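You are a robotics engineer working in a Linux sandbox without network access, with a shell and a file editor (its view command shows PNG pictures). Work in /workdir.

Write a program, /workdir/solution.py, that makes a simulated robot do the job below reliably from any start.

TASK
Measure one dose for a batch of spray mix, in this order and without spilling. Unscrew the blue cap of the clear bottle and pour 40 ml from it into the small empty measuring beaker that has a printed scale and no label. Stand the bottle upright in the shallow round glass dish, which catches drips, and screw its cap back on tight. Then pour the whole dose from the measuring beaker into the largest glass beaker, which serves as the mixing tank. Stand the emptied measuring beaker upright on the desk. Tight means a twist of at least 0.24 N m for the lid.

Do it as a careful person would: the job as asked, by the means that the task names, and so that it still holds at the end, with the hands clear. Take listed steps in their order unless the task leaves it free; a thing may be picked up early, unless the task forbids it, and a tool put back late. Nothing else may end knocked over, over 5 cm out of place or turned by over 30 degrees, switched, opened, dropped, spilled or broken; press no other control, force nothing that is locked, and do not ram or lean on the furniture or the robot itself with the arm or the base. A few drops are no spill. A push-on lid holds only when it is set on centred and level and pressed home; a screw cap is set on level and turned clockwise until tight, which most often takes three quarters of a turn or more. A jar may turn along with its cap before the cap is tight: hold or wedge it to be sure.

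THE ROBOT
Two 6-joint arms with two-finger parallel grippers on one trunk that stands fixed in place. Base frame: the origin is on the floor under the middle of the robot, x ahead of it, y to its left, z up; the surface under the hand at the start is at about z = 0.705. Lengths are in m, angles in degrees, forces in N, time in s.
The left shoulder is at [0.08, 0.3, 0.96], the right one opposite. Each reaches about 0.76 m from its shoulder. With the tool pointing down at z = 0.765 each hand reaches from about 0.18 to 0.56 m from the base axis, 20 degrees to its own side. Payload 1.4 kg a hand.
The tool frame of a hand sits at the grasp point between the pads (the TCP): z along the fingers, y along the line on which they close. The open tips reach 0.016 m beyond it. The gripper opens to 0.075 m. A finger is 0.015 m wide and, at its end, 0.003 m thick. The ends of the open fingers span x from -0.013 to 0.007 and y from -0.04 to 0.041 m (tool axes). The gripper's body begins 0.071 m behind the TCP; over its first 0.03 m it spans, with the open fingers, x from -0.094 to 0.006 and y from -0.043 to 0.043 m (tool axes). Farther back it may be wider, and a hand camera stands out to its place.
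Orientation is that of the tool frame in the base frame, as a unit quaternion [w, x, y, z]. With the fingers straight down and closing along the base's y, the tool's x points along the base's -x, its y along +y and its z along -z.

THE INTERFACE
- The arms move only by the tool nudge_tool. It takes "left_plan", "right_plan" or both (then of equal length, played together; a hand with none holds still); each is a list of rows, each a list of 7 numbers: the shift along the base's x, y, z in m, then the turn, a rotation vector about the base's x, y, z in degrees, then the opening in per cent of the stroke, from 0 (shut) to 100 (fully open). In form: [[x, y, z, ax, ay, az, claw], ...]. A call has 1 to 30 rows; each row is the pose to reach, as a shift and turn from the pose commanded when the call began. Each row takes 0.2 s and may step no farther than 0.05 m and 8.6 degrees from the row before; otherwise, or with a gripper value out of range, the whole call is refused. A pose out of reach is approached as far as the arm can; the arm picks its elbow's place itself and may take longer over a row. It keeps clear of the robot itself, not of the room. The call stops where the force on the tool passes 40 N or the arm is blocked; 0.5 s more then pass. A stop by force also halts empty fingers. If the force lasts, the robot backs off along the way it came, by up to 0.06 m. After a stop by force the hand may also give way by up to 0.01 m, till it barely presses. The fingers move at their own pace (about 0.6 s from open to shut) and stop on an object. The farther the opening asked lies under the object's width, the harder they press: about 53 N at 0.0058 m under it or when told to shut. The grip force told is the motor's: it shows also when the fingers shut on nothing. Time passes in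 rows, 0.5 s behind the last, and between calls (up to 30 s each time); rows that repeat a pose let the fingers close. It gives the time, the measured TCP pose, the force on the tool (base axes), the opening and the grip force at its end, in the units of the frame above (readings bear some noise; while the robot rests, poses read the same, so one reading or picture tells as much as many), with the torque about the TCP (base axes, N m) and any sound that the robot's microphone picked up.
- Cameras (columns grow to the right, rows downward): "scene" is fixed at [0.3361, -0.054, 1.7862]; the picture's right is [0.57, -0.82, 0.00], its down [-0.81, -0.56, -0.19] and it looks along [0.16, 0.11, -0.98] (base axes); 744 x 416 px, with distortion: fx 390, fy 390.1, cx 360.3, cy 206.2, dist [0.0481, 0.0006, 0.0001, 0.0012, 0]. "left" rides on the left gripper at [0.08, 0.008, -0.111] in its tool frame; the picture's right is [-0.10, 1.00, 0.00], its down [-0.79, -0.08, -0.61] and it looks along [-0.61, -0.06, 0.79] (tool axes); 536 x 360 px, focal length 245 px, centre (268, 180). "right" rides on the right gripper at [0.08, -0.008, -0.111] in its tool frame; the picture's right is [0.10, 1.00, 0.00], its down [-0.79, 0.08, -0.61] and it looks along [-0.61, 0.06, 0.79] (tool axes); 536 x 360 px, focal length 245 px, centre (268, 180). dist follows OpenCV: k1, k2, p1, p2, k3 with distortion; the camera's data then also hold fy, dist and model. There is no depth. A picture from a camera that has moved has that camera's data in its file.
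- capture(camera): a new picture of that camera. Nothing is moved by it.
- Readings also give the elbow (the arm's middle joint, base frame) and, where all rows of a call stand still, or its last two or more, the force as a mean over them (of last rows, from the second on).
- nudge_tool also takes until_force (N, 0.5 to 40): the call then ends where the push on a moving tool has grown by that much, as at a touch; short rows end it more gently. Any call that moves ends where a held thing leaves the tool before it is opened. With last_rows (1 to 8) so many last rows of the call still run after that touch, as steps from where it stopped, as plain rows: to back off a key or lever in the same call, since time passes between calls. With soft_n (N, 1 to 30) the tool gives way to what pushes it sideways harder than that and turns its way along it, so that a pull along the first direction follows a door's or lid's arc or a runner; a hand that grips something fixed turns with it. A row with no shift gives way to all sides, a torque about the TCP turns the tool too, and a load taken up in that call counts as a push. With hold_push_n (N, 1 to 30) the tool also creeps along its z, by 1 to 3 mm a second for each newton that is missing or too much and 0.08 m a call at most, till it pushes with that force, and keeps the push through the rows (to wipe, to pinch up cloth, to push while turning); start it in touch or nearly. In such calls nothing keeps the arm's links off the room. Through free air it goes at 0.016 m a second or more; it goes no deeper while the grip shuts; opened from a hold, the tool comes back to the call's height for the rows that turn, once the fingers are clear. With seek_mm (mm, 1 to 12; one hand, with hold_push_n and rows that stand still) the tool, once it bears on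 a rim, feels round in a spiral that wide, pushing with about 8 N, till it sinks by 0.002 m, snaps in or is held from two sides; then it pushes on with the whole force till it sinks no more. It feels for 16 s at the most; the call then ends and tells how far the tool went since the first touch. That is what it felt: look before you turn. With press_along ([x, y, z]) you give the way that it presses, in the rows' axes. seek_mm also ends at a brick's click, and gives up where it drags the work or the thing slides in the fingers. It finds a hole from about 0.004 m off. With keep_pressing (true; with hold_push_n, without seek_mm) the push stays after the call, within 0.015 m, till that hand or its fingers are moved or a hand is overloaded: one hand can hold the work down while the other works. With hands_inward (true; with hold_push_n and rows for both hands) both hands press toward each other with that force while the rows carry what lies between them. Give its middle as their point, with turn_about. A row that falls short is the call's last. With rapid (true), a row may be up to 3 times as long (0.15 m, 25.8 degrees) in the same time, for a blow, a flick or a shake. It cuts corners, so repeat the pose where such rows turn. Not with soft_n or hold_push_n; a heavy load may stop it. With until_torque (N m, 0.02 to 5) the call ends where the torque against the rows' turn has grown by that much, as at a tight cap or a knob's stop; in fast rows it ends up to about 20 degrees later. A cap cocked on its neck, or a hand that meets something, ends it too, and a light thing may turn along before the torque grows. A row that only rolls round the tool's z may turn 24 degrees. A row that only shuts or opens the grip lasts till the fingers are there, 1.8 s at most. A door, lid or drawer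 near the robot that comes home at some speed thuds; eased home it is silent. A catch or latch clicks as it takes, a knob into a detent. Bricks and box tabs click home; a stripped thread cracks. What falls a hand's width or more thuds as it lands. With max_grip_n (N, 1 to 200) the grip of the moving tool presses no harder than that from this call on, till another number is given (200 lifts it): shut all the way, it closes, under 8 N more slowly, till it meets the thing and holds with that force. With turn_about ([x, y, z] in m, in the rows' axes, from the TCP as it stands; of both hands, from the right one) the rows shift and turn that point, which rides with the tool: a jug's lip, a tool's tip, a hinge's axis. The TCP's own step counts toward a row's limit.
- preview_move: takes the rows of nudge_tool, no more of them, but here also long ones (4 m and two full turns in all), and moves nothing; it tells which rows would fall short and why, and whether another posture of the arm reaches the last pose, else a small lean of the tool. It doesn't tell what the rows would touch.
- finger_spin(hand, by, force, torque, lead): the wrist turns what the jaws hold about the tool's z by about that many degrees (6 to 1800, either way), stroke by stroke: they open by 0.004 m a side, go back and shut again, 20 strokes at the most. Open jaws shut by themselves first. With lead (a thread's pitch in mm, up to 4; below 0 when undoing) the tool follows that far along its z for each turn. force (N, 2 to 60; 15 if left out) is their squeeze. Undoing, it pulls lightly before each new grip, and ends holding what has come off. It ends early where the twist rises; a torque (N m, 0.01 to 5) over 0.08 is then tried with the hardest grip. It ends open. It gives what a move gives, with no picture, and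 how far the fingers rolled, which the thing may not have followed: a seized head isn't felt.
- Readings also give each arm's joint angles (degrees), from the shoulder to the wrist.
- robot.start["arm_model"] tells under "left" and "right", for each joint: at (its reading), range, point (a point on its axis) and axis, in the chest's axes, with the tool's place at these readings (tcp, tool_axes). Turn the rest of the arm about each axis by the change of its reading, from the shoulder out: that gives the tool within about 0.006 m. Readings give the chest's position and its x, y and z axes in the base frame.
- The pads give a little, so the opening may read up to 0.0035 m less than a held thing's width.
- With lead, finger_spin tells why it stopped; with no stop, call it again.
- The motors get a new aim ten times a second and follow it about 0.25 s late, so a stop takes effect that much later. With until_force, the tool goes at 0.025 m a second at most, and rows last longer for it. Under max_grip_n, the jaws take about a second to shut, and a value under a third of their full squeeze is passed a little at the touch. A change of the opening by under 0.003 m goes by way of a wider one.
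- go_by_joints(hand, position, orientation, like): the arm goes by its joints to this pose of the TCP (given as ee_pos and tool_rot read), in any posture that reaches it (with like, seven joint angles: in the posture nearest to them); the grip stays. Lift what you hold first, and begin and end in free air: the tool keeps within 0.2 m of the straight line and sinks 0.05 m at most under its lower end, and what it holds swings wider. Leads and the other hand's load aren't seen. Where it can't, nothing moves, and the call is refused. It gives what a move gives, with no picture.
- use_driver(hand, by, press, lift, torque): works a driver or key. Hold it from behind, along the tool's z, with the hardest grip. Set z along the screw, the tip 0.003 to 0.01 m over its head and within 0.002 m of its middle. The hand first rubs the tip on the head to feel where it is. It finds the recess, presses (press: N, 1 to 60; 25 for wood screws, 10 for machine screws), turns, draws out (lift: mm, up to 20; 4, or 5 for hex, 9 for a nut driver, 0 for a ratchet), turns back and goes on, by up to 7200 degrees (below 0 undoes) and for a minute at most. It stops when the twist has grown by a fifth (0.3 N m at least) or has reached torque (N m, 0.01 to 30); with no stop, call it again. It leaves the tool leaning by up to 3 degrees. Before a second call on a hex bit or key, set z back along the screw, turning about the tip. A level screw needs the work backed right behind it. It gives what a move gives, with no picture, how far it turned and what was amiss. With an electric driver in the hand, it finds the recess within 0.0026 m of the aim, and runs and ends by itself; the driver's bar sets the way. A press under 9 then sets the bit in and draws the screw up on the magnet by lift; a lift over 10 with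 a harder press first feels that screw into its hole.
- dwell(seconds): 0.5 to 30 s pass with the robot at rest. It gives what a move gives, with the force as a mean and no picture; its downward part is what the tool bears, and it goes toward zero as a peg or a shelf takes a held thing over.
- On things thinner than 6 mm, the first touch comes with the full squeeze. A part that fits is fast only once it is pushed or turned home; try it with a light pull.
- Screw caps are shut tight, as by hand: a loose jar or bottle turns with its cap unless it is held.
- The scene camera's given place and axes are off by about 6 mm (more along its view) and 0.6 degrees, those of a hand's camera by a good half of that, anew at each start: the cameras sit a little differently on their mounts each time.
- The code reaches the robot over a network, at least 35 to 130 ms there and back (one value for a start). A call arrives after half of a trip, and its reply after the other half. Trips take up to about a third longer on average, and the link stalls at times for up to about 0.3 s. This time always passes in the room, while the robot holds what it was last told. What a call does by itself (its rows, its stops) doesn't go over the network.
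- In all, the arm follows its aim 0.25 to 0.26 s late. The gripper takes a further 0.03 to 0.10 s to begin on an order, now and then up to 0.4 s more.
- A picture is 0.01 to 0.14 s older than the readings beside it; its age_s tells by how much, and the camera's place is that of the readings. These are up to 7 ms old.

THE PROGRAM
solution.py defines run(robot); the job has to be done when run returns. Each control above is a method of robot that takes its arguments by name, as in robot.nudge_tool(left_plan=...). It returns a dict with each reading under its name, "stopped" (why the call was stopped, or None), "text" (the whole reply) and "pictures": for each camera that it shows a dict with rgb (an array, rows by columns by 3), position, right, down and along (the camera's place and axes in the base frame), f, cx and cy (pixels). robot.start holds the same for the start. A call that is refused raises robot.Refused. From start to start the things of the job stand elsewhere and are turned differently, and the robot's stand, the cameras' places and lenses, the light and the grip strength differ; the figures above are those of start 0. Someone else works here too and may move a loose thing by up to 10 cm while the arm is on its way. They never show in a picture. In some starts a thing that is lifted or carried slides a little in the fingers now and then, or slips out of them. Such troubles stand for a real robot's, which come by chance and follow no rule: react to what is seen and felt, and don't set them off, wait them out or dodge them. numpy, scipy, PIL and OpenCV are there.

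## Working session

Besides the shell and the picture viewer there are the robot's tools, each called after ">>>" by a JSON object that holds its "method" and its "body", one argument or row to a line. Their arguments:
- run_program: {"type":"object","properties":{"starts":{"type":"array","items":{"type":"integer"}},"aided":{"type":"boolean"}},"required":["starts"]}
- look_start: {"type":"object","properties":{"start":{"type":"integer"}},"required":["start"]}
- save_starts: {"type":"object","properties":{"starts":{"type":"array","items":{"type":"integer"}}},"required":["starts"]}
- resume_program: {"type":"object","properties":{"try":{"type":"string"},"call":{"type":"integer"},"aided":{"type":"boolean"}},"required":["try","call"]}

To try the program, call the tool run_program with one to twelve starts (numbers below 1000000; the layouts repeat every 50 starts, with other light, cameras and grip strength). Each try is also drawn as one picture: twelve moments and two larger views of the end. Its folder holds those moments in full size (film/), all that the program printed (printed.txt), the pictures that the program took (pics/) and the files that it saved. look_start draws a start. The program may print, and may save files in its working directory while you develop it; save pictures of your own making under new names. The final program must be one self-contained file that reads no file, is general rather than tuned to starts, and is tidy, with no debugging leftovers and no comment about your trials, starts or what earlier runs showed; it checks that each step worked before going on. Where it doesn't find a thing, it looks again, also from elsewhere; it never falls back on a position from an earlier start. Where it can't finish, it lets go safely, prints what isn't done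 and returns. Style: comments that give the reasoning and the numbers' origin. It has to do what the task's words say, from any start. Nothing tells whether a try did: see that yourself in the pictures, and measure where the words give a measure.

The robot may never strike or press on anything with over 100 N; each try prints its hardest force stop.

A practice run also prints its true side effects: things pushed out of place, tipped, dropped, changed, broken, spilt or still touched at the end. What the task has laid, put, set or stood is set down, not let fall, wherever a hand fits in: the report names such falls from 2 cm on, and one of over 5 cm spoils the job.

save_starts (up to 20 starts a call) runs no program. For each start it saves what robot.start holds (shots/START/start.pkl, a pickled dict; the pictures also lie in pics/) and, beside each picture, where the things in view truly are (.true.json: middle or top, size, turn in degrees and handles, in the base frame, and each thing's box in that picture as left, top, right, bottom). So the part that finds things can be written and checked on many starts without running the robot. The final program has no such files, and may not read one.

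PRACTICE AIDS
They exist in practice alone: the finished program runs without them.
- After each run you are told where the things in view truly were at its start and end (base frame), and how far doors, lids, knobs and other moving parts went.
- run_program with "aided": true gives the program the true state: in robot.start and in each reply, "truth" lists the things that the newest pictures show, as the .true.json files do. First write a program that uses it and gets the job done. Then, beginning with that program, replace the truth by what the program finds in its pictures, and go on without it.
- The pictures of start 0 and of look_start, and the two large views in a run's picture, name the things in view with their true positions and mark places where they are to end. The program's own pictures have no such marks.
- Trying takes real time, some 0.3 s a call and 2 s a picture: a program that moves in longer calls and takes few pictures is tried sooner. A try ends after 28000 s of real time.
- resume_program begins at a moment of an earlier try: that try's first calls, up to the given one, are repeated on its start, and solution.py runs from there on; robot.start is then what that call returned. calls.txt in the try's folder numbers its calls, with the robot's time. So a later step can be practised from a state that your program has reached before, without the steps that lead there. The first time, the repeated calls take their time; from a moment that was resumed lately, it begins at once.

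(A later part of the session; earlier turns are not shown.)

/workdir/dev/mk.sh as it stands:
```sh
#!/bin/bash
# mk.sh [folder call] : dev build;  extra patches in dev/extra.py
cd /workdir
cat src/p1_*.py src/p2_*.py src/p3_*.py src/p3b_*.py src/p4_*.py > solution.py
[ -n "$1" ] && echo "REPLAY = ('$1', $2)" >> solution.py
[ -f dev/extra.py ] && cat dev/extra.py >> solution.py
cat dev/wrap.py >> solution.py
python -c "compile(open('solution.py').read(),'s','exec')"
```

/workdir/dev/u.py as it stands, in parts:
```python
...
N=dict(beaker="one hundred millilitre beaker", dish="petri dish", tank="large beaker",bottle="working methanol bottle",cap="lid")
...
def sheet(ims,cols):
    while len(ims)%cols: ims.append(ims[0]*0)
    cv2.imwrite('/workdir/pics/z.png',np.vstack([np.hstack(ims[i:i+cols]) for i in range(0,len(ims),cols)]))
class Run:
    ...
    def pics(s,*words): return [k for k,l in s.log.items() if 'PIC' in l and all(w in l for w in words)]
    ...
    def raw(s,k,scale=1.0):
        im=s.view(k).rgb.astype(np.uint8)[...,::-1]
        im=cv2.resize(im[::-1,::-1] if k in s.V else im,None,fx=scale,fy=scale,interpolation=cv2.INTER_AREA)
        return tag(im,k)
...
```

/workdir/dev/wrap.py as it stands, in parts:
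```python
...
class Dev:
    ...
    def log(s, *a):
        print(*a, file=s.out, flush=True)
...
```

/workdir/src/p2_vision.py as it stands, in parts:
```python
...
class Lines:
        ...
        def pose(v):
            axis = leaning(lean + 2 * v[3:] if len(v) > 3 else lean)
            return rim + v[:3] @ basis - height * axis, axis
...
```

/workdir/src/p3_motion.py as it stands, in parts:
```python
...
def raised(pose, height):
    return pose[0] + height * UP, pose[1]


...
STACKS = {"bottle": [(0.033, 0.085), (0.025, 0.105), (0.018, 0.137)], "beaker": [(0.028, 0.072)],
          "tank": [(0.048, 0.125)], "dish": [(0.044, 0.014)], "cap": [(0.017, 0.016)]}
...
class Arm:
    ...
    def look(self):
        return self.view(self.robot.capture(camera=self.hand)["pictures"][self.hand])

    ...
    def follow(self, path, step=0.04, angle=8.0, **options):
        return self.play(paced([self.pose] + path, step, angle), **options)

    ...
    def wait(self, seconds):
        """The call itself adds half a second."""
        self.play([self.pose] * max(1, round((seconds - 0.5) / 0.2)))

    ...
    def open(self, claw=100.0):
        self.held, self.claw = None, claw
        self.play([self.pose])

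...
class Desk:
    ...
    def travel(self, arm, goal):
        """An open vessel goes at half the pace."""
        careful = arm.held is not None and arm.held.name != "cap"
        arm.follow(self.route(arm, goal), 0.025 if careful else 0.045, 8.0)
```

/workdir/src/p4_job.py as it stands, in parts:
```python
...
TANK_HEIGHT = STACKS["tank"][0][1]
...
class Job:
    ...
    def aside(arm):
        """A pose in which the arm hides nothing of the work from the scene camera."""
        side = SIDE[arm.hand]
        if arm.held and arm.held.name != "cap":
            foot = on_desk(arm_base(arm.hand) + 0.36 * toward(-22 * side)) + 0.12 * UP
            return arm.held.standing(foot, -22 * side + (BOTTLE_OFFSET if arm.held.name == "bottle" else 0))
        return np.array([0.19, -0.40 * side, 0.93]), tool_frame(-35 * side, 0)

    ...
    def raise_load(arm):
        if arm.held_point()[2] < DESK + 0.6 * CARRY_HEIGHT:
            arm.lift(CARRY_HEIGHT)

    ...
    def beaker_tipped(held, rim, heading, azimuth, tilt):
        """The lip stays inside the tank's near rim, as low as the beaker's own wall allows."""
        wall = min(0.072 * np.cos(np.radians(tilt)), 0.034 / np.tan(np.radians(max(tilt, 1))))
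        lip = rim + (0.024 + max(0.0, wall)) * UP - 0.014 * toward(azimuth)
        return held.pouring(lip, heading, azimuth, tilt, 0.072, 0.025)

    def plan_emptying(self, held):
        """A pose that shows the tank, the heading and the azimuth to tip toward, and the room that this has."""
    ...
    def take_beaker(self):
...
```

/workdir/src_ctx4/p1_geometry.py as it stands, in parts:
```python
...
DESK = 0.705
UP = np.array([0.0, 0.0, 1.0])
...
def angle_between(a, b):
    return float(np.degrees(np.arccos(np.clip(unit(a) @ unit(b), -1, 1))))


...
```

```bash
cd /workdir; cat src/p3b_dose.py; cat dev/extra.py | head -60; ls runs
```

```text
# -------------------------------------------------------------------------------------------------- dose

DOSE = 40.0


def bottle_tipped(held, rim, heading, azimuth, tilt):
    """The lip comes in and down as the bottle tips, to 18 mm over the middle of the rim."""
    foot_clear = DESK + 0.04 + MOUTH_HEIGHT * np.cos(np.radians(tilt)) + 0.02 * np.sin(np.radians(tilt))
    z = max(rim[2] + 0.018 + 0.001 * max(0.0, 76 - tilt), foot_clear)
    lip = np.r_[rim[:2], z] - (0.002 + 0.07 * max(0.0, 1 - tilt / 72)) * toward(azimuth)
    return held.pouring(lip, heading, azimuth, tilt, MOUTH_HEIGHT, MOUTH_RADIUS)


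def head(portion):
    """How many ml must stand over the lip for a portion to run out in two seconds; as at a weir, flow grows with them."""
    return 3.2 * portion ** 0.74


class Pour:
    """The bottle over the measuring beaker, watched by the left hand's camera, which stays where it is."""
    ML_PER_DEGREE = 8.0  # what comes to stand over the lip while the bottle lies about level
    DRY_TILT = 76.0  # the bottle is half full, so it gives nothing until it is nearly level
    WET_TILT = 90.0  # where it waits after a tilt that must have given something, whatever the readings' error

    def __init__(self, left, right, heading, azimuth, rim, seen, volume):
        self.left, self.right, self.heading, self.azimuth = left, right, heading, azimuth
        self.rim = rim  # where the right arm has it
        self.seen = seen  # where the left camera has it, and its axis
        self.offset = None  # of the bottle's ring, from the right arm's readings to the left camera
        self.tilt, self.volume = 0.0, volume

    def pose(self, tilt):
        return bottle_tipped(self.right.held, self.rim, self.heading, self.azimuth, tilt)

    def tip_to(self, tilt, seconds=0.0):
        """The turn is reckoned from the last command, and the mouth's place is put right only while nothing flows,
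        so that a tilt asked for twice is the same twice."""
        right, start = self.right, self.pose(self.tilt)
        lack = start[0] + start[1] @ (right.held.foot + MOUTH_HEIGHT * right.held.axis) - right.held_point(MOUTH_HEIGHT)
        if tilt <= max(self.tilt, self.DRY_TILT) and np.linalg.norm(lack) > 0.002:
            start = start[0] - lack, start[1]
        path = [self.pose(t) for t in np.linspace(self.tilt, tilt, int(abs(tilt - self.tilt) / 8) + 2)[1:]]
        poses, self.tilt = paced([start] + path, 0.02, 6.0), tilt
        right.play(poses + poses[-1:] * max(0, round((seconds - 0.5) / 0.2) - len(poses)), start)

    def watch(self):
        """The camera sees ring and rim together, which tells where the rim is for the right arm."""
        view, right = self.left.look(), self.right
        rim, axis = self.seen
        score, foot, axis = Lines(view).refine("beaker", rim - Gauge.RIM_HEIGHT * axis, axis)
        if score < 0.25:
            raise Trouble("the measuring beaker is no longer where it was")
        gauge = Gauge(view, foot + Gauge.RIM_HEIGHT * axis, axis)
        self.seen = gauge.rim, gauge.axis
        ring = right.held_point(RING_HEIGHT)
        near = ring + (gauge.rim - self.rim if self.offset is None else self.offset)
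        seen, _ = fit_ring(view, near, 0.035, right.pose[1] @ right.held.axis)
        if seen is not None:
            rim = ring + swing(gauge.axis, UP) @ (gauge.rim - seen)
            self.rim = rim if self.offset is None else (rim + self.rim) / 2
            self.offset = seen - ring
        return gauge, seen is not None

    def aim(self):
        self.tip_to(35)
        self.right.settle(self.pose(35), 0.004, 2)
        for tilt in (58, 66, self.DRY_TILT - 6):
            self.tip_to(tilt, 1.0)
            gauge, aimed = self.watch()
        if not aimed:
            raise Trouble("the left hand's camera does not find the bottle's neck over the beaker")
        return gauge

    def read(self, gauge):
        """Notes the volume and gives by how much it has grown. The first 6 ml do not cover the beaker's floor."""
        reading = gauge.volume()
        if reading is None and self.volume > 0:
            self.tip_to(self.tilt, 2.0)
            reading = self.watch()[0].volume()
        if reading is None and (self.volume > 0 or self.tilt > self.WET_TILT):
            raise Trouble("the liquid's surface does not show")
        before, self.volume = self.volume, reading or 0.0
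        return max(0.0, self.volume - before)

    def meter(self):
        """Pours in portions, as only a calm surface can be read; each portion tells how far to tip for the next."""
        self.read(self.aim())
        portion, tilt = 0.0, self.DRY_TILT
        while self.volume < DOSE - 1.0:
            wanted = min(14.0, 0.7 * (DOSE - self.volume) + 0.3)
            tilt += np.clip((portion + head(wanted) - head(portion)) / self.ML_PER_DEGREE, -1.5, 2.0)
            if tilt > 108:
                raise Trouble("the bottle gives no more")
            self.tip_to(tilt, 2.0)
            self.tip_to(tilt - 7, 3.0)
            portion = self.read(self.watch()[0])

# ---- experiment
BIAS = np.zeros(3)
_cfs = cap_from_side
def cap_from_side(view, near, radius, axis=UP):
    c = _cfs(view, near, radius, axis)
    return None if c is None else c - BIAS
_seat = Job.seat_cap
def seat_trials(self):
    global BIAS, SHORTS, CAP_TIP
    left = self.left
    for b in TRIALS:
        h = self.station[2] + CAP_STROKE
        BIAS = 0.001 * (b[1] * toward(h + 90)); SHORTS = (0.001 * b[0],); CAP_TIP = b[2]
        DEV.log("    TRIAL", b)
        try:
            pressed = _seat(self)
        except Trouble as t:
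            DEV.log("    FAILED", t); pressed = 0
        left.shift(pressed * UP)
        left.lift(0.035)
    raise SystemExit
TRIALS = [(4, 0, 9), (2, 0, 9), (6, 0, 9), (4, 1.2, 9), (4, -1.2, 9), (4, 0, 13), (4, 1.2, 13), (4, -1.2, 13), (7, 0, 13), (4, 0, 9)]
Job.seat_cap = seat_trials
002_start1
003_start7
004_start7
005_start7
006_start7
007_start7
008_start7
009_start52
009_start55
009_start58
009_start59
009_start62
009_start64
009_start65
009_start67
009_start68
009_start69
010_start0
010_start12
010_start18
010_start7
011_start1
011_start18
011_start3
011_start9
012_start1
012_start10
012_start18
012_start2
012_start4
012_start5
012_start6
012_start9
013_start1
013_start11
013_start13
013_start14
013_start16
013_start19
013_start7
013_start8
014_start1
014_start14
014_start15
014_start16
014_start17
014_start50
014_start53
014_start8
015_start14
016_start14
```

```bash
cd /workdir; cp -r src src_bak9; cat src/p3_motion.py
```

```text
# ------------------------------------------------------------------------------------------------ motion

class Trouble(Exception):
    """A step did not work; it may be tried again."""


def blend(a, b, share):
    return a[0] + share * (b[0] - a[0]), from_rotvec(share * rotvec(b[1] @ a[1].T)) @ a[1]


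def strides(a, b, step, angle):
    """How many steps of this length or angle lie between two poses."""
    return max(np.linalg.norm(b[0] - a[0]) / step, np.linalg.norm(rotvec(b[1] @ a[1].T)) / angle, 1e-6)


def paced(path, step, angle):
    """One pose for each row along a path; the first and last rows are short, so that nothing sloshes or swings."""
    marks = np.cumsum([0] + [strides(a, b, step, angle) for a, b in zip(path, path[1:])])
    lengths = np.ones(int(np.ceil(marks[-1])) + (marks[-1] > 2))
    lengths[[0, -1]] = 0.5
    poses = []
    for mark in np.cumsum(lengths) * marks[-1] / lengths.sum():
        k = min(np.searchsorted(marks, mark), len(path) - 1)
        poses.append(blend(path[k - 1], path[k], (mark - marks[k - 1]) / (marks[k] - marks[k - 1])))
    return poses


def raised(pose, height):
    return pose[0] + height * UP, pose[1]


# Each thing as a stack of cylinders (radius, height of the top), and its width where it is gripped.
STACKS = {"bottle": [(0.033, 0.085), (0.025, 0.105), (0.018, 0.137)], "beaker": [(0.028, 0.072)],
          "tank": [(0.048, 0.125)], "dish": [(0.044, 0.014)], "cap": [(0.017, 0.016)]}
WIDTHS = {"bottle": 0.066, "beaker": 0.055, "cap": 0.034}
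NOTHING = np.array([[9.0, 9.0, 9.0, 0.0]])  # a ball out of everyone's way


class Held:
    """A thing in the fingers: the middle of its foot and its axis, in the tool frame."""

    def __init__(self, name, pose, foot):
        self.name, self.heading, self.upright = name, azimuth_of(pose[1][:, 2]), pose[1]
        self.foot, self.axis = (foot - pose[0]) @ pose[1], UP @ pose[1]
        balls, low = [], 0.0
        for radius, top in STACKS[name]:
            for height in np.linspace(low + 0.008, top - 0.008, int((top - low) / 0.025) + 1):
                balls += [(*point, 0.008) for point in circle(self.foot + height * self.axis, self.axis, radius - 0.007, 8)]
            low = top
        self.balls = np.array(balls)

    def standing(self, foot, heading):
        """The tool pose in which it is upright with its foot there."""
        R = turn(UP, heading - self.heading) @ swing(self.upright @ self.axis, UP) @ self.upright
        return foot - R @ self.foot, R

    def pouring(self, lip, heading, azimuth, tilt, height, radius):
        """The tool pose in which it is tipped toward the azimuth, with the lowest point of its mouth at the lip."""
        p, R = self.standing(-height * UP - radius * toward(azimuth), heading)
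        tip = turn(toward(azimuth + 90), tilt)
        return lip + tip @ p, tip @ R


class Arm:
    """One arm. Its soft joints trail their command, so each move is given from where the hand is read to be."""

    def __init__(self, robot, hand, readings):
        self.robot, self.hand, self.readings = robot, hand, readings
        self.camera = CAMERA_PLACE[hand]
        self.plumb = np.eye(3)  # from the tool's frame as read to the true one, as far as a picture has shown it
        self.claw = 100.0
        self.held = None
        self.aim = self.pose

    @property
    def pose(self):
        w, x, y, z = self.readings[self.hand + "_tool_rot"]
        return np.array(self.readings[self.hand + "_ee_pos"]), Rotation.from_quat([x, y, z, w]).as_matrix() @ self.plumb

    @property
    def heading(self):
        return azimuth_of(self.pose[1][:, 2])

    @property
    def opening(self):
        return self.readings[self.hand + "_opening"]

    def held_point(self, height=0.0):
        """Where the point of the held thing's axis at this height over its foot is."""
        p, R = self.pose
        return p + R @ (self.held.foot + height * self.held.axis)

    def view(self, picture):
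        p, R = self.pose
        return View(picture, p + R @ self.camera, CAMERA_AXES[self.hand] @ R.T)

    def look(self):
        return self.view(self.robot.capture(camera=self.hand)["pictures"][self.hand])

    def set_plumb(self, axis, point):
        """Takes an axis that was seen for truly upright; gives where a point seen with it then lies."""
        p, R = self.pose
        fix = swing(axis, UP)
        self.use_plumb(self.plumb @ R.T @ fix @ R)
        return p + fix @ (point - p)

    def use_plumb(self, plumb):
        self.plumb, self.aim = plumb, (self.aim[0], self.aim[1] @ self.plumb.T @ plumb)

    def rows(self, poses, start):
        return [[*map(float, p - start[0]), *map(float, rotvec(R @ start[1].T)), float(self.claw)] for p, R in poses]

    def book(self, reply, start, end):
        """Notes a call's outcome; tells whether it was stopped."""
        before = self.held and self.held_point()
        self.readings.update(reply)
        cut_short = reply["stopped"] or "out of reach" in reply["text"]
        self.aim = self.pose if cut_short else (self.aim[0] + end[0] - start[0], end[1] @ start[1].T @ self.aim[1])
        if self.held and self.opening < WIDTHS[self.held.name] - 0.008:
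            slipped, self.held = Slipped(self, (before + self.held_point()) / 2), None
            raise slipped
        return bool(reply["stopped"])

    def play(self, poses, start=None, may_stop=False, **options):
        """One row for each pose, reckoned from where the hand is or from start; tells whether they were stopped."""
        start = start or self.pose
        for first in range(0, len(poses), 30):
            part = poses[first:first + 30]
            reply = self.robot.nudge_tool(**{self.hand + "_plan": self.rows(part, start)}, **options)
            stopped = self.book(reply, start, part[-1])
            if "hold_push_n" in options:
                self.aim = self.pose
            if stopped and not may_stop:
                raise Trouble(f"the {self.hand} arm was stopped: {reply['stopped']}")
            if stopped:
                return True
            start = part[-1]
        return False

    def follow(self, path, step=0.04, angle=8.0, **options):
        return self.play(paced([self.pose] + path, step, angle), **options)

    def shift(self, by, step=0.015):
        p, R = self.pose
        self.follow([(p + by, R)], step)

    def press(self, depth, turned=np.eye(3)):
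        """Commands the hand slowly downward; gives by how much it stays behind."""
        p, R = self.pose
        self.follow([(p - depth * UP, turned @ R)], 0.004, 2.5)
        return depth - (p[2] - self.pose[0][2])

    def settle(self, pose, within=0.002, tries=3, step=0.02):
        """Goes to a pose, and makes up for what the joints then lack."""
        for _ in range(tries):
            if strides(self.pose, pose, within, 500 * within) < 1:
                break
            self.follow([pose], step, 6.0)

    def wait(self, seconds):
        """The call itself adds half a second."""
        self.play([self.pose] * max(1, round((seconds - 0.5) / 0.2)))

    def relax(self, sag):
        """Commands the pose that the hand is in, so that it neither presses nor springs when it lets go."""
        p, R = self.pose
        self.follow([(p + np.clip(p - self.aim[0], -0.02, 0.02) + sag * UP, R @ self.aim[1].T @ R)], 0.02)

    def open(self, claw=100.0):
        self.held, self.claw = None, claw
        self.play([self.pose])

    def shut_on(self, name, foot, **options):
        """The pads give, so the opening may read up to 0.0035 less than the thing's width."""
        self.claw = 0.0
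        self.play([self.pose], **options)
        if not -0.006 < self.opening - WIDTHS[name] < 0.004:
            width = self.opening
            self.open()
            raise Trouble(f"the {self.hand} hand shut to {width:.3f} m, not on the {name}")
        p, R = self.pose
        self.held = Held(name, (p, R), foot - R[:, 1] * ((foot - p) @ R[:, 1]))  # the fingers centre it

    def lift(self, height):
        """The joints take up their friction and the load before the hand rises, so it needs a second go."""
        self.settle(raised(self.pose, height), 0.006, 2, 0.015)

    def lower_to_touch(self, expected):
        """Lowers the hand to about the expected height, on until it stays behind its command, and eases off."""
        p, R = self.pose
        self.settle((np.r_[p[:2], expected + 0.010], R), 0.003, 2, 0.012)
        behind = 0.0
        for _ in range(9):
            z = self.pose[0][2]
            self.play([(np.r_[p[:2], z - 0.006], R)])
            moved = z - self.pose[0][2]
            behind = behind + 0.006 - moved if moved < 0.003 else 0.0
            if behind > (0.009 if z < expected + 0.008 else 0.02):
                self.shift((behind - 0.004) * UP)
                return
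        raise Trouble(f"the {self.held.name} met nothing to stand on")


class Slipped(Trouble):
    def __init__(self, arm, near):
        super().__init__(f"the {arm.held.name} slipped out of the {arm.hand} hand")
        self.name, self.near = arm.held.name, near


class Desk:
    """What stands where, and how much room a pose of an arm has among it."""
    # Other lab things stand behind those of the job, none of the nearer ones higher than a small beaker.
    CLUTTER_TOP = DESK + 0.075
    # A tall cabinet stands right of the work, 0.3 m beyond the things and at least this far from the robot.
    WALL_Y = -0.62

    def __init__(self, arms):
        self.arms = arms
        self.feet = {}
        self.front, self.back, self.wall = 0.25, 0.55, self.WALL_Y

    def stack(self, name):
        return np.array([(*self.feet[name][:2], radius, DESK + top) for radius, top in STACKS[name]])

    def posts(self, ignore=()):
        ignore = [*ignore, *(arm.held.name for arm in self.arms.values() if arm.held)]
        return np.vstack([(9.0, 9.0, 0.0, 0.0)] + [self.stack(name) for name in self.feet if name not in ignore])

    @staticmethod
    def balls(arm, pose, opening=None):
        """The arm's balls, or None out of reach, and the way that it has to spare; a joint's degree counts as 4 mm."""
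        q = joints_for(arm.hand, *pose)
        if q is None:
            return None, -0.1
        balls = arm_balls(arm.hand, q, *pose, arm.opening if opening is None else opening)
        # A nearly straight arm magnifies its backlash, so what it could still stretch counts too.
        stretch = UPPER_ARM + FOREARM - abs(UPPER_ARM + FOREARM * np.exp(1j * np.radians(q[2] - FOREARM_BEND)))
        return balls, min(0.55 * stretch + 0.003, 0.004 * np.min([q - JOINT_LOW, JOINT_HIGH - q]))

    def other_arm(self, arm, poses=None):
        other = self.arms["left" if arm.hand == "right" else "right"]
        parts = [self.balls(other, pose)[0] for pose in poses or [other.pose]]
        parts += [placed(other.held.balls, *pose) for pose in poses or [other.pose] if other.held]
        return np.vstack([part for part in parts if part is not None] + [NOTHING])

    def room(self, arm, poses, posts, other, opening=None, held=None, load_posts=None):
        """The least gap at any of the poses."""
        return min(self.gaps(arm, poses, posts, other, opening, held, load_posts))

    def gaps(self, arm, poses, posts, other, opening=None, held=None, load_posts=None):
        held = held or arm.held
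        for pose in poses:
            balls, spare = self.balls(arm, pose, opening)
            if spare < 0:
                yield -0.1
                return
            x, y, z, r = balls.T
            gaps = [spare, gap_to_posts(balls, posts), gap_to_balls(balls, other),
                    (z - r).min() - DESK + 0.012,  # the desk's height is known better than any place on it
                    (y - r).min() - self.wall,
                    (np.maximum(self.back - x, z - self.CLUTTER_TOP) - r).min() + 0.01,
                    (np.max([x - 0.11, np.abs(y) - 0.42, z - 0.96], axis=0) - r).min()]  # the trunk and shoulders
            if held:
                load = placed(held.balls, *pose)
                gaps += [gap_to_posts(load, posts if load_posts is None else load_posts), gap_to_balls(load, other)]
            yield min(gaps)

    def route(self, arm, goal):
        """The roomiest of the direct way and of detours over and around things. A vessel is kept upright."""
        start, posts, other = arm.pose, self.posts(), self.other_arm(arm)
        keep_upright = arm.held is not None and arm.held.name != "cap"

        def leg(a, b):
            shares = np.linspace(0, 1, int(strides(a, b, 0.025, 12.0)) + 2)[1:]
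            ends = [joints_for(arm.hand, *pose) for pose in (a, b)]
            if keep_upright or ends[0] is None or ends[1] is None:
                return [blend(a, b, share) for share in shares]
            return [pose_for(arm.hand, ends[0] + share * (ends[1] - ends[0])) for share in shares]

        def path(stops):
            return [pose for a, b in zip([start] + stops, stops + [goal]) for pose in leg(a, b)]
        tight = [(end[0], 0.03 - max(self.room(arm, [end], posts, other), -0.01)) for end in (start, goal)]

        def room(stops):
            # Next to an end that is itself close to something, no more room can be asked for than it has.
            poses = path(stops)
            return min(gap + max(0.0, *(lack - 0.4 * np.linalg.norm(pose[0] - end) for end, lack in tight))
                       for pose, gap in zip(poses, self.gaps(arm, poses, posts, other)))
        middle, options = blend(start, goal, 0.5), [(0.0, [])]
        for up in (0.04, 0.08, 0.13, 0.18):
            top = max(start[0][2], goal[0][2]) + up - 0.04
            options += [(0.002 + 0.02 * up, [raised(middle, up)]),
                        (0.003 + 0.02 * up, [raised(end, top - end[0][2]) for end in (start, goal)])]
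        for azimuth, by, up in itertools.product(range(0, 360, 60), (0.07, 0.14), (0.0, 0.08)):
            options.append((0.003 + 0.03 * (by + up), [(middle[0] + by * toward(azimuth) + up * UP, middle[1])]))
        stops = roomiest(options, room, least=0.008)
        if stops is None:
            raise Trouble(f"the {arm.hand} hand has no clear way")
        return path(stops)

    def travel(self, arm, goal):
        """An open vessel goes at half the pace."""
        careful = arm.held is not None and arm.held.name != "cap"
        arm.follow(self.route(arm, goal), 0.025 if careful else 0.045, 8.0)
```

```bash
cd /workdir; cat > dev/extra.py <<'EOF'

# ---- experiment: pour the measured dose onto the desk, so that the report gives its volume
def spill(self):
    left, right = self.left, self.right
    self.desk.travel(left, self.aside(left))
    left.open()
    self.desk.travel(right, self.aside(right))
    self.take_beaker()
    self.raise_load(left)
    STACKS["realtank"] = STACKS["tank"]
    self.feet["realtank"] = self.feet["tank"]
    self.feet["tank"] = self.beaker_home[0].copy()
    _, heading, azimuth, room = self.plan_emptying(left.held)
    def tipped(*tilts):
        return [self.beaker_tipped(left.held, self.feet["tank"] + TANK_HEIGHT * UP, heading, azimuth, tilt) for tilt in tilts]
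    del_tank = self.feet["tank"]; self.feet["tank"] = np.array([5., 5, DESK])
    above = raised(self.beaker_tipped(left.held, del_tank + TANK_HEIGHT * UP, heading, azimuth, 20), 0.015)
    self.desk.travel(left, above)
    self.feet["tank"] = del_tank
    left.follow(tipped(30, 40, 45), 0.02, 7.0)
    left.follow(tipped(*range(50, 96, 5)), 0.02, 3.5)
    left.follow(tipped(*range(100, 121, 5)), 0.02, 6.0)
    left.wait(2.0)
    DEV.log("    TILT %.1f" % angle_between(left.pose[1] @ left.held.axis, UP))
    left.look()
    left.follow(tipped(*range(110, -1, -10)), 0.03, 8.0)
    left.look()
    raise SystemExit
Job.stand_in_dish = spill
EOF
dev/mk.sh
```

```text
(no output)
```

>>> {"method": "run_program", "body": {
  "starts": [14,8,1,17],
  "aided": true
}}

```text
start 14: the program ran to its end; ended at 198 s after 149 calls; force stops 0; side effects: methanol bottle/cap on the floor; spilled 37 ml or g; beaker is still touched; methanol bottle is still touched; something was spilt; picture: runs/017_start14/film.png
truly, at the start (base frame, m): working methanol bottle middle [0.362, -0.327, 0.771], turned 51.0 degrees; one hundred millilitre beaker middle [0.4, -0.07, 0.741], turned -90.0 degrees; petri dish middle [0.382, -0.191, 0.712], turned -149.0 degrees; large beaker middle [0.325, 0.169, 0.768], turned -83.0 degrees; preparation desk middle [0.65, 0.275, 0.354], turned -90.0 degrees; lid middle [0.362, -0.327, 0.833], turned 51.0 degrees; white bench wipe middle [0.594, 0.268, 0.708], its own corners [[0.52, 0.336, 0.708], [0.526, 0.199, 0.71], [0.664, 0.2, 0.708], [0.657, 0.338, 0.71]], 100% lying open; blank data disc middle [0.61, -0.3, 0.706], turned -107.0 degrees; solvent beaker middle [0.58, 0.47, 0.741], turned -90.0 degrees; red-capped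 sample vial middle [0.57, 0.12, 0.725], turned -110.0 degrees; extract beaker middle [0.61, -0.15, 0.735], turned -90.0 degrees; sample vial middle [0.61, 0.12, 0.725], turned -72.0 degrees; green-capped standard vial middle [0.57, 0.08, 0.725], turned -101.0 degrees; sample vial middle [0.61, 0.1, 0.725], turned -85.0 degrees; sample vial middle [0.61, 0.08, 0.725], turned -98.0 degrees; white-capped blank vial middle [0.57, 0.04, 0.725], turned -74.0 degrees
truly, at the end (base frame, m): working methanol bottle middle [0.394, -0.425, 0.883], turned 32.0 degrees; one hundred millilitre beaker middle [0.414, -0.048, 0.907], turned -164.0 degrees; petri dish middle [0.382, -0.191, 0.712], turned -149.0 degrees; large beaker middle [0.325, 0.169, 0.768], turned -83.0 degrees; preparation desk middle [0.65, 0.275, 0.354], turned -90.0 degrees; sample vial middle [0.61, -0.02, 0.725], turned -96.0 degrees; vial rack of the day middle [0.59, 0.05, 0.714], turned -90.0 degrees; extract beaker middle [0.61, -0.15, 0.735], turned -90.0 degrees; blank data disc middle [0.61, -0.3, 0.706], turned -107.0 degrees; sniffer switch middle [0.705, -0.45, 0.736], turned to -7.0 degrees (shut -7.0, open 7.0); gas sniffer middle [0.81, -0.45, 0.719], turned -90.0 degrees; white bench wipe middle [0.594, 0.268, 0.708], its own corners [[0.52, 0.336, 0.708], [0.526, 0.199, 0.71], [0.664, 0.2, 0.708], [0.657, 0.338, 0.71]], 100% lying open; label print key middle [0.784, 0.058, 0.749], slid to -0.0 (shut 0.0, open 0.002); timer min key middle [0.756, -0.22, 0.736], slid to -0.0 (shut 0.0, open 0.002); label printer switch middle [0.78, 0.112, 0.747], turned to -7.0 degrees (shut -7.0, open 7.0); bench timer middle [0.78, -0.25, 0.735], turned -90.0 degrees
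truly, parts that move: timer clear key slides from 0 (shut) to 2 (open) mm: -0 at the start, -0 to -0 on the way, -0 at the end; timer start key slides from 0 (shut) to 2 (open) mm: -0 at the start, -0 to -0 on the way, -0 at the end; timer min key slides from 0 (shut) to 2 (open) mm: -0 at the start, -0 to -0 on the way, -0 at the end; sniffer switch turns from -7 (shut) to 7 (open) degrees: -7 at the start, -7 to -7 on the way, -7 at the end; label print key slides from 0 (shut) to 2 (open) mm: -0 at the start, -0 to -0 on the way, -0 at the end; label printer switch turns from -7 (shut) to 7 (open) degrees: -7 at the start, -7 to -7 on the way, -7 at the end
The measuring beaker holds 40.0 ml.

start 8: the program ran to its end; ended at 220 s after 179 calls; force stops 0; side effects: methanol bottle/cap on the floor; spilled 41 ml or g; beaker is still touched; methanol bottle is still touched; something was spilt; picture: runs/017_start8/film.png
truly, at the start (base frame, m): working methanol bottle middle [0.297, -0.239, 0.771], turned 56.0 degrees; one hundred millilitre beaker middle [0.4, 0.03, 0.741], turned -90.0 degrees; petri dish middle [0.452, -0.323, 0.712], turned -136.0 degrees; large beaker middle [0.353, 0.24, 0.768], turned -98.0 degrees; preparation desk middle [0.65, 0.375, 0.354], turned -90.0 degrees; lid middle [0.297, -0.239, 0.833], turned 56.0 degrees; red-capped sample vial middle [0.57, 0.22, 0.725], turned -110.0 degrees; green-capped standard vial middle [0.57, 0.18, 0.725], turned -101.0 degrees; white bench wipe middle [0.594, 0.368, 0.708], its own corners [[0.52, 0.436, 0.708], [0.526, 0.299, 0.71], [0.664, 0.3, 0.708], [0.657, 0.438, 0.71]], 100% lying open; sample vial middle [0.61, 0.22, 0.725], turned -72.0 degrees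; white-capped blank vial middle [0.57, 0.14, 0.725], turned -74.0 degrees; sample vial middle [0.61, 0.2, 0.725], turned -85.0 degrees; sample vial middle [0.61, 0.18, 0.725], turned -98.0 degrees; blank data disc middle [0.61, -0.2, 0.706], turned -107.0 degrees; vial rack of the day middle [0.59, 0.15, 0.714], turned -90.0 degrees; sample vial middle [0.61, 0.14, 0.725], turned -107.0 degrees
truly, at the end (base frame, m): working methanol bottle middle [0.397, -0.425, 0.879], turned 23.0 degrees; one hundred millilitre beaker middle [0.368, 0.005, 0.889], turned -42.0 degrees; petri dish middle [0.452, -0.323, 0.712], turned -136.0 degrees; large beaker middle [0.353, 0.24, 0.768], turned -98.0 degrees; preparation desk middle [0.65, 0.375, 0.354], turned -90.0 degrees; white-capped blank vial middle [0.57, 0.14, 0.725], turned -74.0 degrees; extract beaker middle [0.61, -0.05, 0.735], turned -90.0 degrees; sample vial middle [0.61, 0.08, 0.725], turned -96.0 degrees; green-capped standard vial middle [0.57, 0.18, 0.725], turned -101.0 degrees; sample vial middle [0.61, 0.12, 0.725], turned -70.0 degrees; vial rack of the day middle [0.59, 0.15, 0.714], turned -90.0 degrees; sample vial middle [0.61, 0.14, 0.725], turned -107.0 degrees; red-capped sample vial middle [0.57, 0.22, 0.725], turned -110.0 degrees; sniffer switch middle [0.705, -0.35, 0.736], turned to -7.0 degrees (shut -7.0, open 7.0); sample vial middle [0.61, 0.18, 0.725], turned -98.0 degrees; blank data disc middle [0.61, -0.2, 0.706], turned -107.0 degrees
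truly, parts that move: white chromatograph oven door turns from 0 (shut) to 100 (open) degrees: 0 at the start, 0 to 0 on the way, 0 at the end; timer start key slides from 0 (shut) to 2 (open) mm: -0 at the start, -0 to -0 on the way, -0 at the end; timer min key slides from 0 (shut) to 2 (open) mm: -0 at the start, -0 to -0 on the way, -0 at the end; timer clear key slides from 0 (shut) to 2 (open) mm: -0 at the start, -0 to -0 on the way, -0 at the end; sniffer switch turns from -7 (shut) to 7 (open) degrees: -7 at the start, -7 to -7 on the way, -7 at the end
The measuring beaker holds 41.0 ml.

start 1: the program ran to its end; ended at 249 s after 203 calls; force stops 0; side effects: methanol bottle/cap on the floor; spilled 37 ml or g; beaker is still touched; methanol bottle is still touched; something was spilt; picture: runs/017_start1/film.png
truly, at the start (base frame, m): working methanol bottle middle [0.365, -0.266, 0.771], turned 162.0 degrees; one hundred millilitre beaker middle [0.4, -0.07, 0.741], turned -90.0 degrees; petri dish middle [0.47, -0.347, 0.712], turned -99.0 degrees; large beaker middle [0.434, 0.245, 0.768], turned 167.0 degrees; preparation desk middle [0.65, 0.275, 0.354], turned -90.0 degrees; lid middle [0.365, -0.266, 0.833], turned 162.0 degrees; white bench wipe middle [0.594, 0.268, 0.708], its own corners [[0.52, 0.336, 0.708], [0.526, 0.199, 0.71], [0.664, 0.2, 0.708], [0.657, 0.338, 0.71]], 100% lying open; blank data disc middle [0.61, -0.3, 0.706], turned -107.0 degrees; solvent beaker middle [0.58, 0.47, 0.741], turned -90.0 degrees; red-capped sample vial middle [0.57, 0.12, 0.725], turned -110.0 degrees; extract beaker middle [0.61, -0.15, 0.735], turned -90.0 degrees; sample vial middle [0.61, 0.12, 0.725],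 turned -72.0 degrees; green-capped standard vial middle [0.57, 0.08, 0.725], turned -101.0 degrees; sample vial middle [0.61, 0.1, 0.725], turned -85.0 degrees; sample vial middle [0.61, 0.08, 0.725], turned -98.0 degrees; white-capped blank vial middle [0.57, 0.04, 0.725], turned -74.0 degrees
truly, at the end (base frame, m): working methanol bottle middle [0.386, -0.433, 0.884], turned 133.0 degrees; one hundred millilitre beaker middle [0.373, -0.088, 0.905], turned -15.0 degrees; petri dish middle [0.47, -0.347, 0.712], turned -99.0 degrees; large beaker middle [0.434, 0.245, 0.768], turned 167.0 degrees; preparation desk middle [0.65, 0.275, 0.354], turned -90.0 degrees; white-capped blank vial middle [0.57, 0.04, 0.725], turned -74.0 degrees; extract beaker middle [0.61, -0.15, 0.735], turned -90.0 degrees; sample vial middle [0.61, -0.02, 0.725], turned -96.0 degrees; blank data disc middle [0.61, -0.3, 0.706], turned -107.0 degrees; green-capped standard vial middle [0.57, 0.08, 0.725], turned -101.0 degrees; sample vial middle [0.61, 0.02, 0.725], turned -70.0 degrees; vial rack of the day middle [0.59, 0.05, 0.714], turned -90.0 degrees; sample vial middle [0.61, 0.04, 0.725], turned -107.0 degrees; red-capped sample vial middle [0.57, 0.12, 0.725], turned -110.0 degrees; sample vial middle [0.61, 0.08, 0.725], turned -98.0 degrees; sniffer switch middle [0.705, -0.45, 0.736], turned to -7.0 degrees (shut -7.0, open 7.0)
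truly, parts that move: sniffer switch turns from -7 (shut) to 7 (open) degrees: -7 at the start, -7 to -7 on the way, -7 at the end; timer clear key slides from 0 (shut) to 2 (open) mm: -0 at the start, -0 to -0 on the way, -0 at the end; timer start key slides from 0 (shut) to 2 (open) mm: -0 at the start, -0 to -0 on the way, -0 at the end; timer min key slides from 0 (shut) to 2 (open) mm: -0 at the start, -0 to -0 on the way, -0 at the end
While trying to unscrew the cap: the cap is at the end of the left arm's reach
The measuring beaker holds 39.7 ml.

start 17: the program ran to its end; ended at 209 s after 166 calls; force stops 0; side effects: methanol bottle/cap on the floor; spilled 37 ml or g; beaker is still touched; methanol bottle is still touched; something was spilt; picture: runs/017_start17/film.png
truly, at the start (base frame, m): working methanol bottle middle [0.338, -0.065, 0.771], turned 126.0 degrees; one hundred millilitre beaker middle [0.45, 0.03, 0.741], turned -90.0 degrees; petri dish middle [0.507, -0.08, 0.712], turned -164.0 degrees; large beaker middle [0.494, 0.334, 0.768], turned -29.0 degrees; preparation desk middle [0.7, 0.375, 0.354], turned -90.0 degrees; lid middle [0.338, -0.065, 0.833], turned 126.0 degrees; red-capped sample vial middle [0.62, 0.22, 0.725], turned -110.0 degrees; green-capped standard vial middle [0.62, 0.18, 0.725], turned -101.0 degrees; white bench wipe middle [0.644, 0.368, 0.708], its own corners [[0.57, 0.436, 0.708], [0.576, 0.299, 0.71], [0.714, 0.3, 0.708], [0.707, 0.438, 0.71]], 100% lying open; sample vial middle [0.66, 0.22, 0.725], turned -72.0 degrees; white-capped blank vial middle [0.62, 0.14, 0.725], turned -74.0 degrees; sample vial middle [0.66, 0.2, 0.725], turned -85.0 degrees; sample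 vial middle [0.66, 0.18, 0.725], turned -98.0 degrees; blank data disc middle [0.66, -0.2, 0.706], turned -107.0 degrees; vial rack of the day middle [0.64, 0.15, 0.714], turned -90.0 degrees; sample vial middle [0.66, 0.14, 0.725], turned -107.0 degrees
truly, at the end (base frame, m): working methanol bottle middle [0.405, -0.418, 0.885], turned 63.0 degrees; one hundred millilitre beaker middle [0.458, 0.058, 0.88], turned -156.0 degrees; petri dish middle [0.507, -0.08, 0.712], turned -164.0 degrees; large beaker middle [0.494, 0.334, 0.768], turned -29.0 degrees; preparation desk middle [0.7, 0.375, 0.354], turned -90.0 degrees; white-capped blank vial middle [0.62, 0.14, 0.725], turned -74.0 degrees; sample vial middle [0.66, 0.08, 0.725], turned -96.0 degrees; green-capped standard vial middle [0.62, 0.18, 0.725], turned -101.0 degrees; sample vial middle [0.66, 0.12, 0.725], turned -70.0 degrees; vial rack of the day middle [0.64, 0.15, 0.714], turned -90.0 degrees; sample vial middle [0.66, 0.14, 0.725], turned -107.0 degrees; extract beaker middle [0.66, -0.05, 0.735], turned -90.0 degrees; red-capped sample vial middle [0.62, 0.22, 0.725], turned -110.0 degrees; sample vial middle [0.66, 0.18, 0.725], turned -98.0 degrees; sample vial middle [0.66, 0.2, 0.725], turned -85.0 degrees; sample vial middle [0.66, 0.22, 0.725], turned -72.0 degrees
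truly, parts that move: white chromatograph oven door turns from 0 (shut) to 100 (open) degrees: 0 at the start, 0 to 0 on the way, 0 at the end; sniffer switch turns from -7 (shut) to 7 (open) degrees: -7 at the start, -7 to -7 on the way, -7 at the end
The measuring beaker holds 39.6 ml.
```

```bash
cd /workdir; for s in 14 8 1 17; do echo == $s; grep -E "volume|TILT|__init__" runs/017_start$s/log.txt | tail -12 | cut -c1-150; done; grep -n "class Gauge" -A130 src/p2_vision.py | head -170
```

```text
== 14
    volume None calm 0.18 
    __init__ q1.00
    volume 9.4 calm 0.88 (65.4,23.5)
    __init__ q1.00
    volume 17.6 calm 0.77 (60.9,23.3)
    __init__ q0.99
    volume 29.9 calm 0.77 (53.7,23.5)
    __init__ q0.98
    volume 38.0 calm 0.71 (48.2,24.4)
    __init__ q0.99
    volume 40.0 calm 0.78 (48.0,23.5)
    TILT 119.9
== 8
    volume 6.2 calm 0.81 (66.9,23.8)
    __init__ q0.70
    volume 16.0 calm 0.83 (61.4,23.8)
    __init__ q0.72
    volume 32.3 calm 0.82 (52.5,23.4)
    __init__ q0.74
    volume 36.8 calm 0.81 (49.8,23.6)
    __init__ q0.74
    volume 38.7 calm 0.81 (48.4,23.8)
    __init__ q0.72
    volume 41.0 calm 0.80 (47.2,23.7)
    TILT 120.0
== 1
    volume None calm 0.26 
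    __init__ q0.93
    volume None calm 0.36 
    __init__ q0.93
    volume 21.0 calm 0.83 (58.7,23.5)
    __init__ q0.94
    volume 31.3 calm 0.85 (52.9,23.5)
    __init__ q0.95
    volume 38.9 calm 0.85 (48.5,23.6)
    __init__ q0.96
    volume 39.7 calm 0.86 (48.2,23.5)
    TILT 119.7
== 17
    volume None calm 0.22 
    __init__ q0.73
    volume 8.2 calm 0.86 (66.4,23.2)
    __init__ q0.73
    volume 15.1 calm 0.85 (62.1,23.6)
    __init__ q0.79
    volume 24.3 calm 0.82 (56.8,23.6)
    __init__ q0.80
    volume 32.7 calm 0.82 (52.1,23.6)
    __init__ q0.81
    volume 39.6 calm 0.81 (48.4,23.3)
    TILT 120.1
485:class Gauge:
486-    """Reads the measuring beaker in one picture, by how deep the liquid's surface lies under the rim."""
487-    RIM_RADIUS, RIM_HEIGHT = OUTLINES["beaker"]["circles"][0][:2]
488-    SURFACE_RADIUS = 0.0234
489-    EMPTY_DEPTH, ML_PER_M = 0.0708, 1760.0  # the beaker's inside: its depth, and its bore of 47.3 mm
490-
491-    def __init__(self, view, rim, axis):
492-        self.view = view
493-        self.pose = np.r_[rim, np.degrees([-axis[1], axis[0]])]
494-        bluish = cv2.GaussianBlur(tint(view.rgb), (0, 0), 0.7)
495-        for _ in range(3):
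496-            self.rim_edge = snap(bluish, *self.rim_circle(self.pose), ridge=True)
497-            self.pose = self.fit(self.pose)
498-        self.rim, self.axis = self.pose[:3], leaning(self.pose[3:])
499-        self.crisp = self.rim_edge[2].mean() > 0.68  # against the desk's sheen, too little of the rim stands out
500-        # The liquid is faintly green: it takes more of the red than glass or a shadow does.
501-        self.red = cv2.GaussianBlur(np.log((view.rgb[..., 0] + 12) / (view.rgb[..., 1] + 12)), (0, 0), 0.7)
502-
503-    def rim_circle(self, pose):
504-        return self.view.circle(pose[:3], leaning(pose[3:5]), self.RIM_RADIUS, 72)
505-
506-    def surface_circle(self, pose):
507-        axis = leaning(pose[3:5])
508-        return self.view.circle(pose[:3] - pose[5] * axis, axis, pose[6], 72)
509-
510-    def fit(self, start, surface_edge=None):
511-        """The rim's middle, the two angles of the axis and, given the surface's edge, its depth and radius."""
512-        def miss(pose):
513-            pairs = [(self.rim_circle(pose)[0], self.rim_edge)]
514-            if surface_edge is not None:
515-                pairs.append((self.surface_circle(pose)[0], surface_edge))
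516-            across = [((px - target) * normal).sum(1) * trust for px, (target, normal, trust) in pairs]
517-            return np.concatenate(across + [(pose[:3] - start[:3]) / 0.005, 0.3 * (pose[3:5] - start[3:5])])
518-        units = [0.001, 0.001, 0.001, 1, 1, 0.001, 0.001]
519-        return least_squares(miss, start, loss="soft_l1", f_scale=0.25, x_scale=units[:len(start)]).x
520-
521-    def volume(self):
522-        """In ml; None where no calm surface shows, whose edge would be a clear step nearly all the way round."""
523-        sight = unit(flat(self.rim - self.view.position))[:2]
524-        poses = [np.r_[self.rim, self.pose[3:] + roll * sight, depth, self.SURFACE_RADIUS]
525-                 for depth in np.arange(0.015, 0.07, 0.0005) for roll in range(-2, 3)]
526-        px, normal = (np.array(part) for part in zip(*map(self.surface_circle, poses)))
527-        steps = np.tanh((sample(self.red, px + 1.8 * normal) - sample(self.red, px - 1.5 * normal)) / 0.03).mean(1)
528-        self.clearness = steps.max()
529-        if steps.max() < 0.45:
530-            return None
531-        pose = poses[steps.argmax()]
532-        for _ in range(3):
533-            pose = self.fit(pose, snap(self.red, *self.surface_circle(pose), ridge=False))
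534-        self.fitted = pose
535-        # The last ripples make the surface seem wider, and higher by as much.
536-        return (self.EMPTY_DEPTH - pose[5] - (pose[6] - self.SURFACE_RADIUS)) * self.ML_PER_M
```

```bash
cd /workdir; cat dev/u.py; cat dev/q2.py | head -50
```

```text
import sys,pickle,glob,time
for _f in ('p1_geometry','p2_vision'): exec(compile(open('/workdir/src/%s.py'%_f).read(),_f,'exec'))
np.set_printoptions(precision=1,suppress=True,linewidth=200)
N=dict(beaker="one hundred millilitre beaker", dish="petri dish", tank="large beaker",bottle="working methanol bottle",cap="lid")
def tp(d,h):
    w,x,y,z=d[h+'_tool_rot'];return np.array(d[h+'_ee_pos']),Rotation.from_quat([x,y,z,w]).as_matrix()
def load(f,mount=None):
    if not f.endswith('.pkl'): f=glob.glob(f+'*.pkl')[0]
    d=pickle.load(open(f,'rb'));cam=list(d['pictures'])[0]
    if cam=='scene': return View(d['pictures'][cam]),d
    p,R=tp(d,cam);return View(d['pictures'][cam],p+R@(mount or d['mount'])[cam],CAMERA_AXES[cam]@R.T),d
def true(d,k): return np.array(d['T'][N[k]]['centre'])
def look_at(v,c,size=(240,330),scale=0.00033):
    a=unit(c-v.position);r=unit(np.cross(a,UP));u=np.cross(r,a)
    X,Y=np.meshgrid(np.arange(size[0])-size[0]/2,size[1]/2-np.arange(size[1]))
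    px=v.pixels(c+scale*(X[...,None]*r+Y[...,None]*u)).astype(np.float32)
    return cv2.remap(v.rgb,px[...,0],px[...,1],cv2.INTER_CUBIC).clip(0,255).astype(np.uint8)[...,::-1].copy()
def sheet(ims,cols):
    while len(ims)%cols: ims.append(ims[0]*0)
    cv2.imwrite('/workdir/pics/z.png',np.vstack([np.hstack(ims[i:i+cols]) for i in range(0,len(ims),cols)]))
class Run:
    def __init__(s,name):
        f=open('/workdir/runs/%s/rec.pkl'%name,'rb');s.start=pickle.load(f);s.calls=[None];s.V={};s.name=name
        try:
            while True: s.calls.append(pickle.load(f))
        except (EOFError,pickle.UnpicklingError): pass
        try:
            f=open('/workdir/runs/%s/views.pkl'%name,'rb')
            while True: k,*r=pickle.load(f);s.V[k]=r
        except (EOFError,FileNotFoundError): pass
        s.log={int(l.split()[0]):l for l in open('/workdir/runs/%s/log.txt'%name) if l[0].isdigit()}
    def pics(s,*words): return [k for k,l in s.log.items() if 'PIC' in l and all(w in l for w in words)]
    def view(s,k):
        pic=list(s.calls[k][2]['pictures'].values())[0]
        return View(pic,*s.V[k][:2]) if k in s.V else View(pic)
    def true(s,k,name):
        for j in range(k,0,-1):
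            for t in s.calls[j][2].get('truth') or []:
                if t['name']==N[name]: return np.array(t['centre'])
    def raw(s,k,scale=1.0):
        im=s.view(k).rgb.astype(np.uint8)[...,::-1]
        im=cv2.resize(im[::-1,::-1] if k in s.V else im,None,fx=scale,fy=scale,interpolation=cv2.INTER_AREA)
        return tag(im,k)
def tag(im,t):
    im=im.copy();cv2.putText(im,str(t),(3,12),0,0.45,(0,255,255),1);return im
def crop(v,c,half=70,z=3,img=None,pts=()):
    u,w=np.round(v.pixels(c)).astype(int)
    im=np.pad(v.rgb if img is None else img,((200,200),(200,200),(0,0)))[w+200-half:w+200+half,u+200-half:u+200+half]
    im=cv2.resize(im.clip(0,255).astype(np.uint8)[...,::-1],None,fx=z,fy=z,interpolation=cv2.INTER_CUBIC)
    for p,col in pts:
        for x,y in p: cv2.circle(im,(int((x-u+half+.5)*z),int((y-w+half+.5)*z)),1,col,-1)
    return im[::-1,::-1].copy()
def grey(a,k): return np.dstack([128+k*(a-np.median(a))]*3)
from u import *
import re
def gauges(n):
    """replays watch() for a run; yields k, view, refined, gauge"""
    r=Run(n);L=open('/workdir/runs/%s/log.txt'%n).read().split('\n');seen=None;out=[]
    for l in L:
        if l[:1].isdigit(): k=int(l.split()[0]);w='watch PIC' in l;ap='pour_dose>approach' in l
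        m=re.match(r'    find beaker .* -> ([\d.]+) (\S+) axis(\S+)',l)
        if m and ap:
            v=r.view(k);f=np.array(eval(m[2]))/1e3;a=unit(np.r_[np.array(eval(m[3]))/57,1]);s,f,a=Lines(v).refine('beaker',f,a);seen=(f+.0705*a,a)
        if l[:1].isdigit() and w:
            v=r.view(k);s,f,a=Lines(v).refine('beaker',seen[0]-.0705*seen[1],seen[1]);g=Gauge(v,f+.0705*a,a);seen=g.rim,g.axis
            out.append((k,v,(s,f,a),g))
    return out
if __name__=='__main__':
    ims=[]
    for k,v,(s,f,a),g in gauges('014_start53'):
        vol=g.volume();print(k,'%.2f'%s,a[:2]*57,g.axis[:2]*57,g.rim*1e3,vol and round(vol,1),'%.2f'%g.clearness,g.fitted[3:5] if vol else '')
        if k in (139,142,144,195):
            p=np.r_[g.pose,{139:.0645,142:.060,144:.060,195:.049}[k],.0234]
            ims.append(crop(v,g.rim-.03*UP,60,3,grey(g.red,900),[(g.surface_circle(p)[0],(0,0,255)),(g.rim_circle(p)[0],(0,255,0))]))
    sheet(ims,4)
```

```bash
cd /workdir/dev; cat > a1.py <<'EOF'
from u import *
ims=[]
for s in (14,8,1,17):
    r=Run('017_start%d'%s)
    ks=r.pics('spill')[-2:]
    for k in ks:
        ims.append(r.raw(k,0.75))
    if s==14:
        for t in r.calls[ks[-1]][2]['truth']:
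            if t['name'] in N.values(): print(t)
sheet(ims,4)
EOF
python a1.py | cut -c1-600
```

```text
{'name': 'working methanol bottle', 'centre': [0.394, -0.425, 0.883], 'size': [0.066, 0.066, 0.133], 'yaw': 32.0, 'tilt': 1, 'foot_top_z': [0.816, 0.95]}
{'name': 'one hundred millilitre beaker', 'centre': [0.414, -0.048, 0.907], 'size': [0.056, 0.053, 0.072], 'yaw': -164.0, 'tilt': 3, 'foot_top_z': [0.869, 0.945]}
{'name': 'petri dish', 'centre': [0.382, -0.191, 0.712], 'size': [0.088, 0.088, 0.014], 'yaw': -149.0, 'tilt': 0, 'foot_top_z': [0.705, 0.719]}
{'name': 'large beaker', 'centre': [0.325, 0.169, 0.768], 'size': [0.094, 0.09, 0.125], 'yaw': -83.0, 'tilt': 0, 'foot_top_z': [0.705, 0.83]}
```

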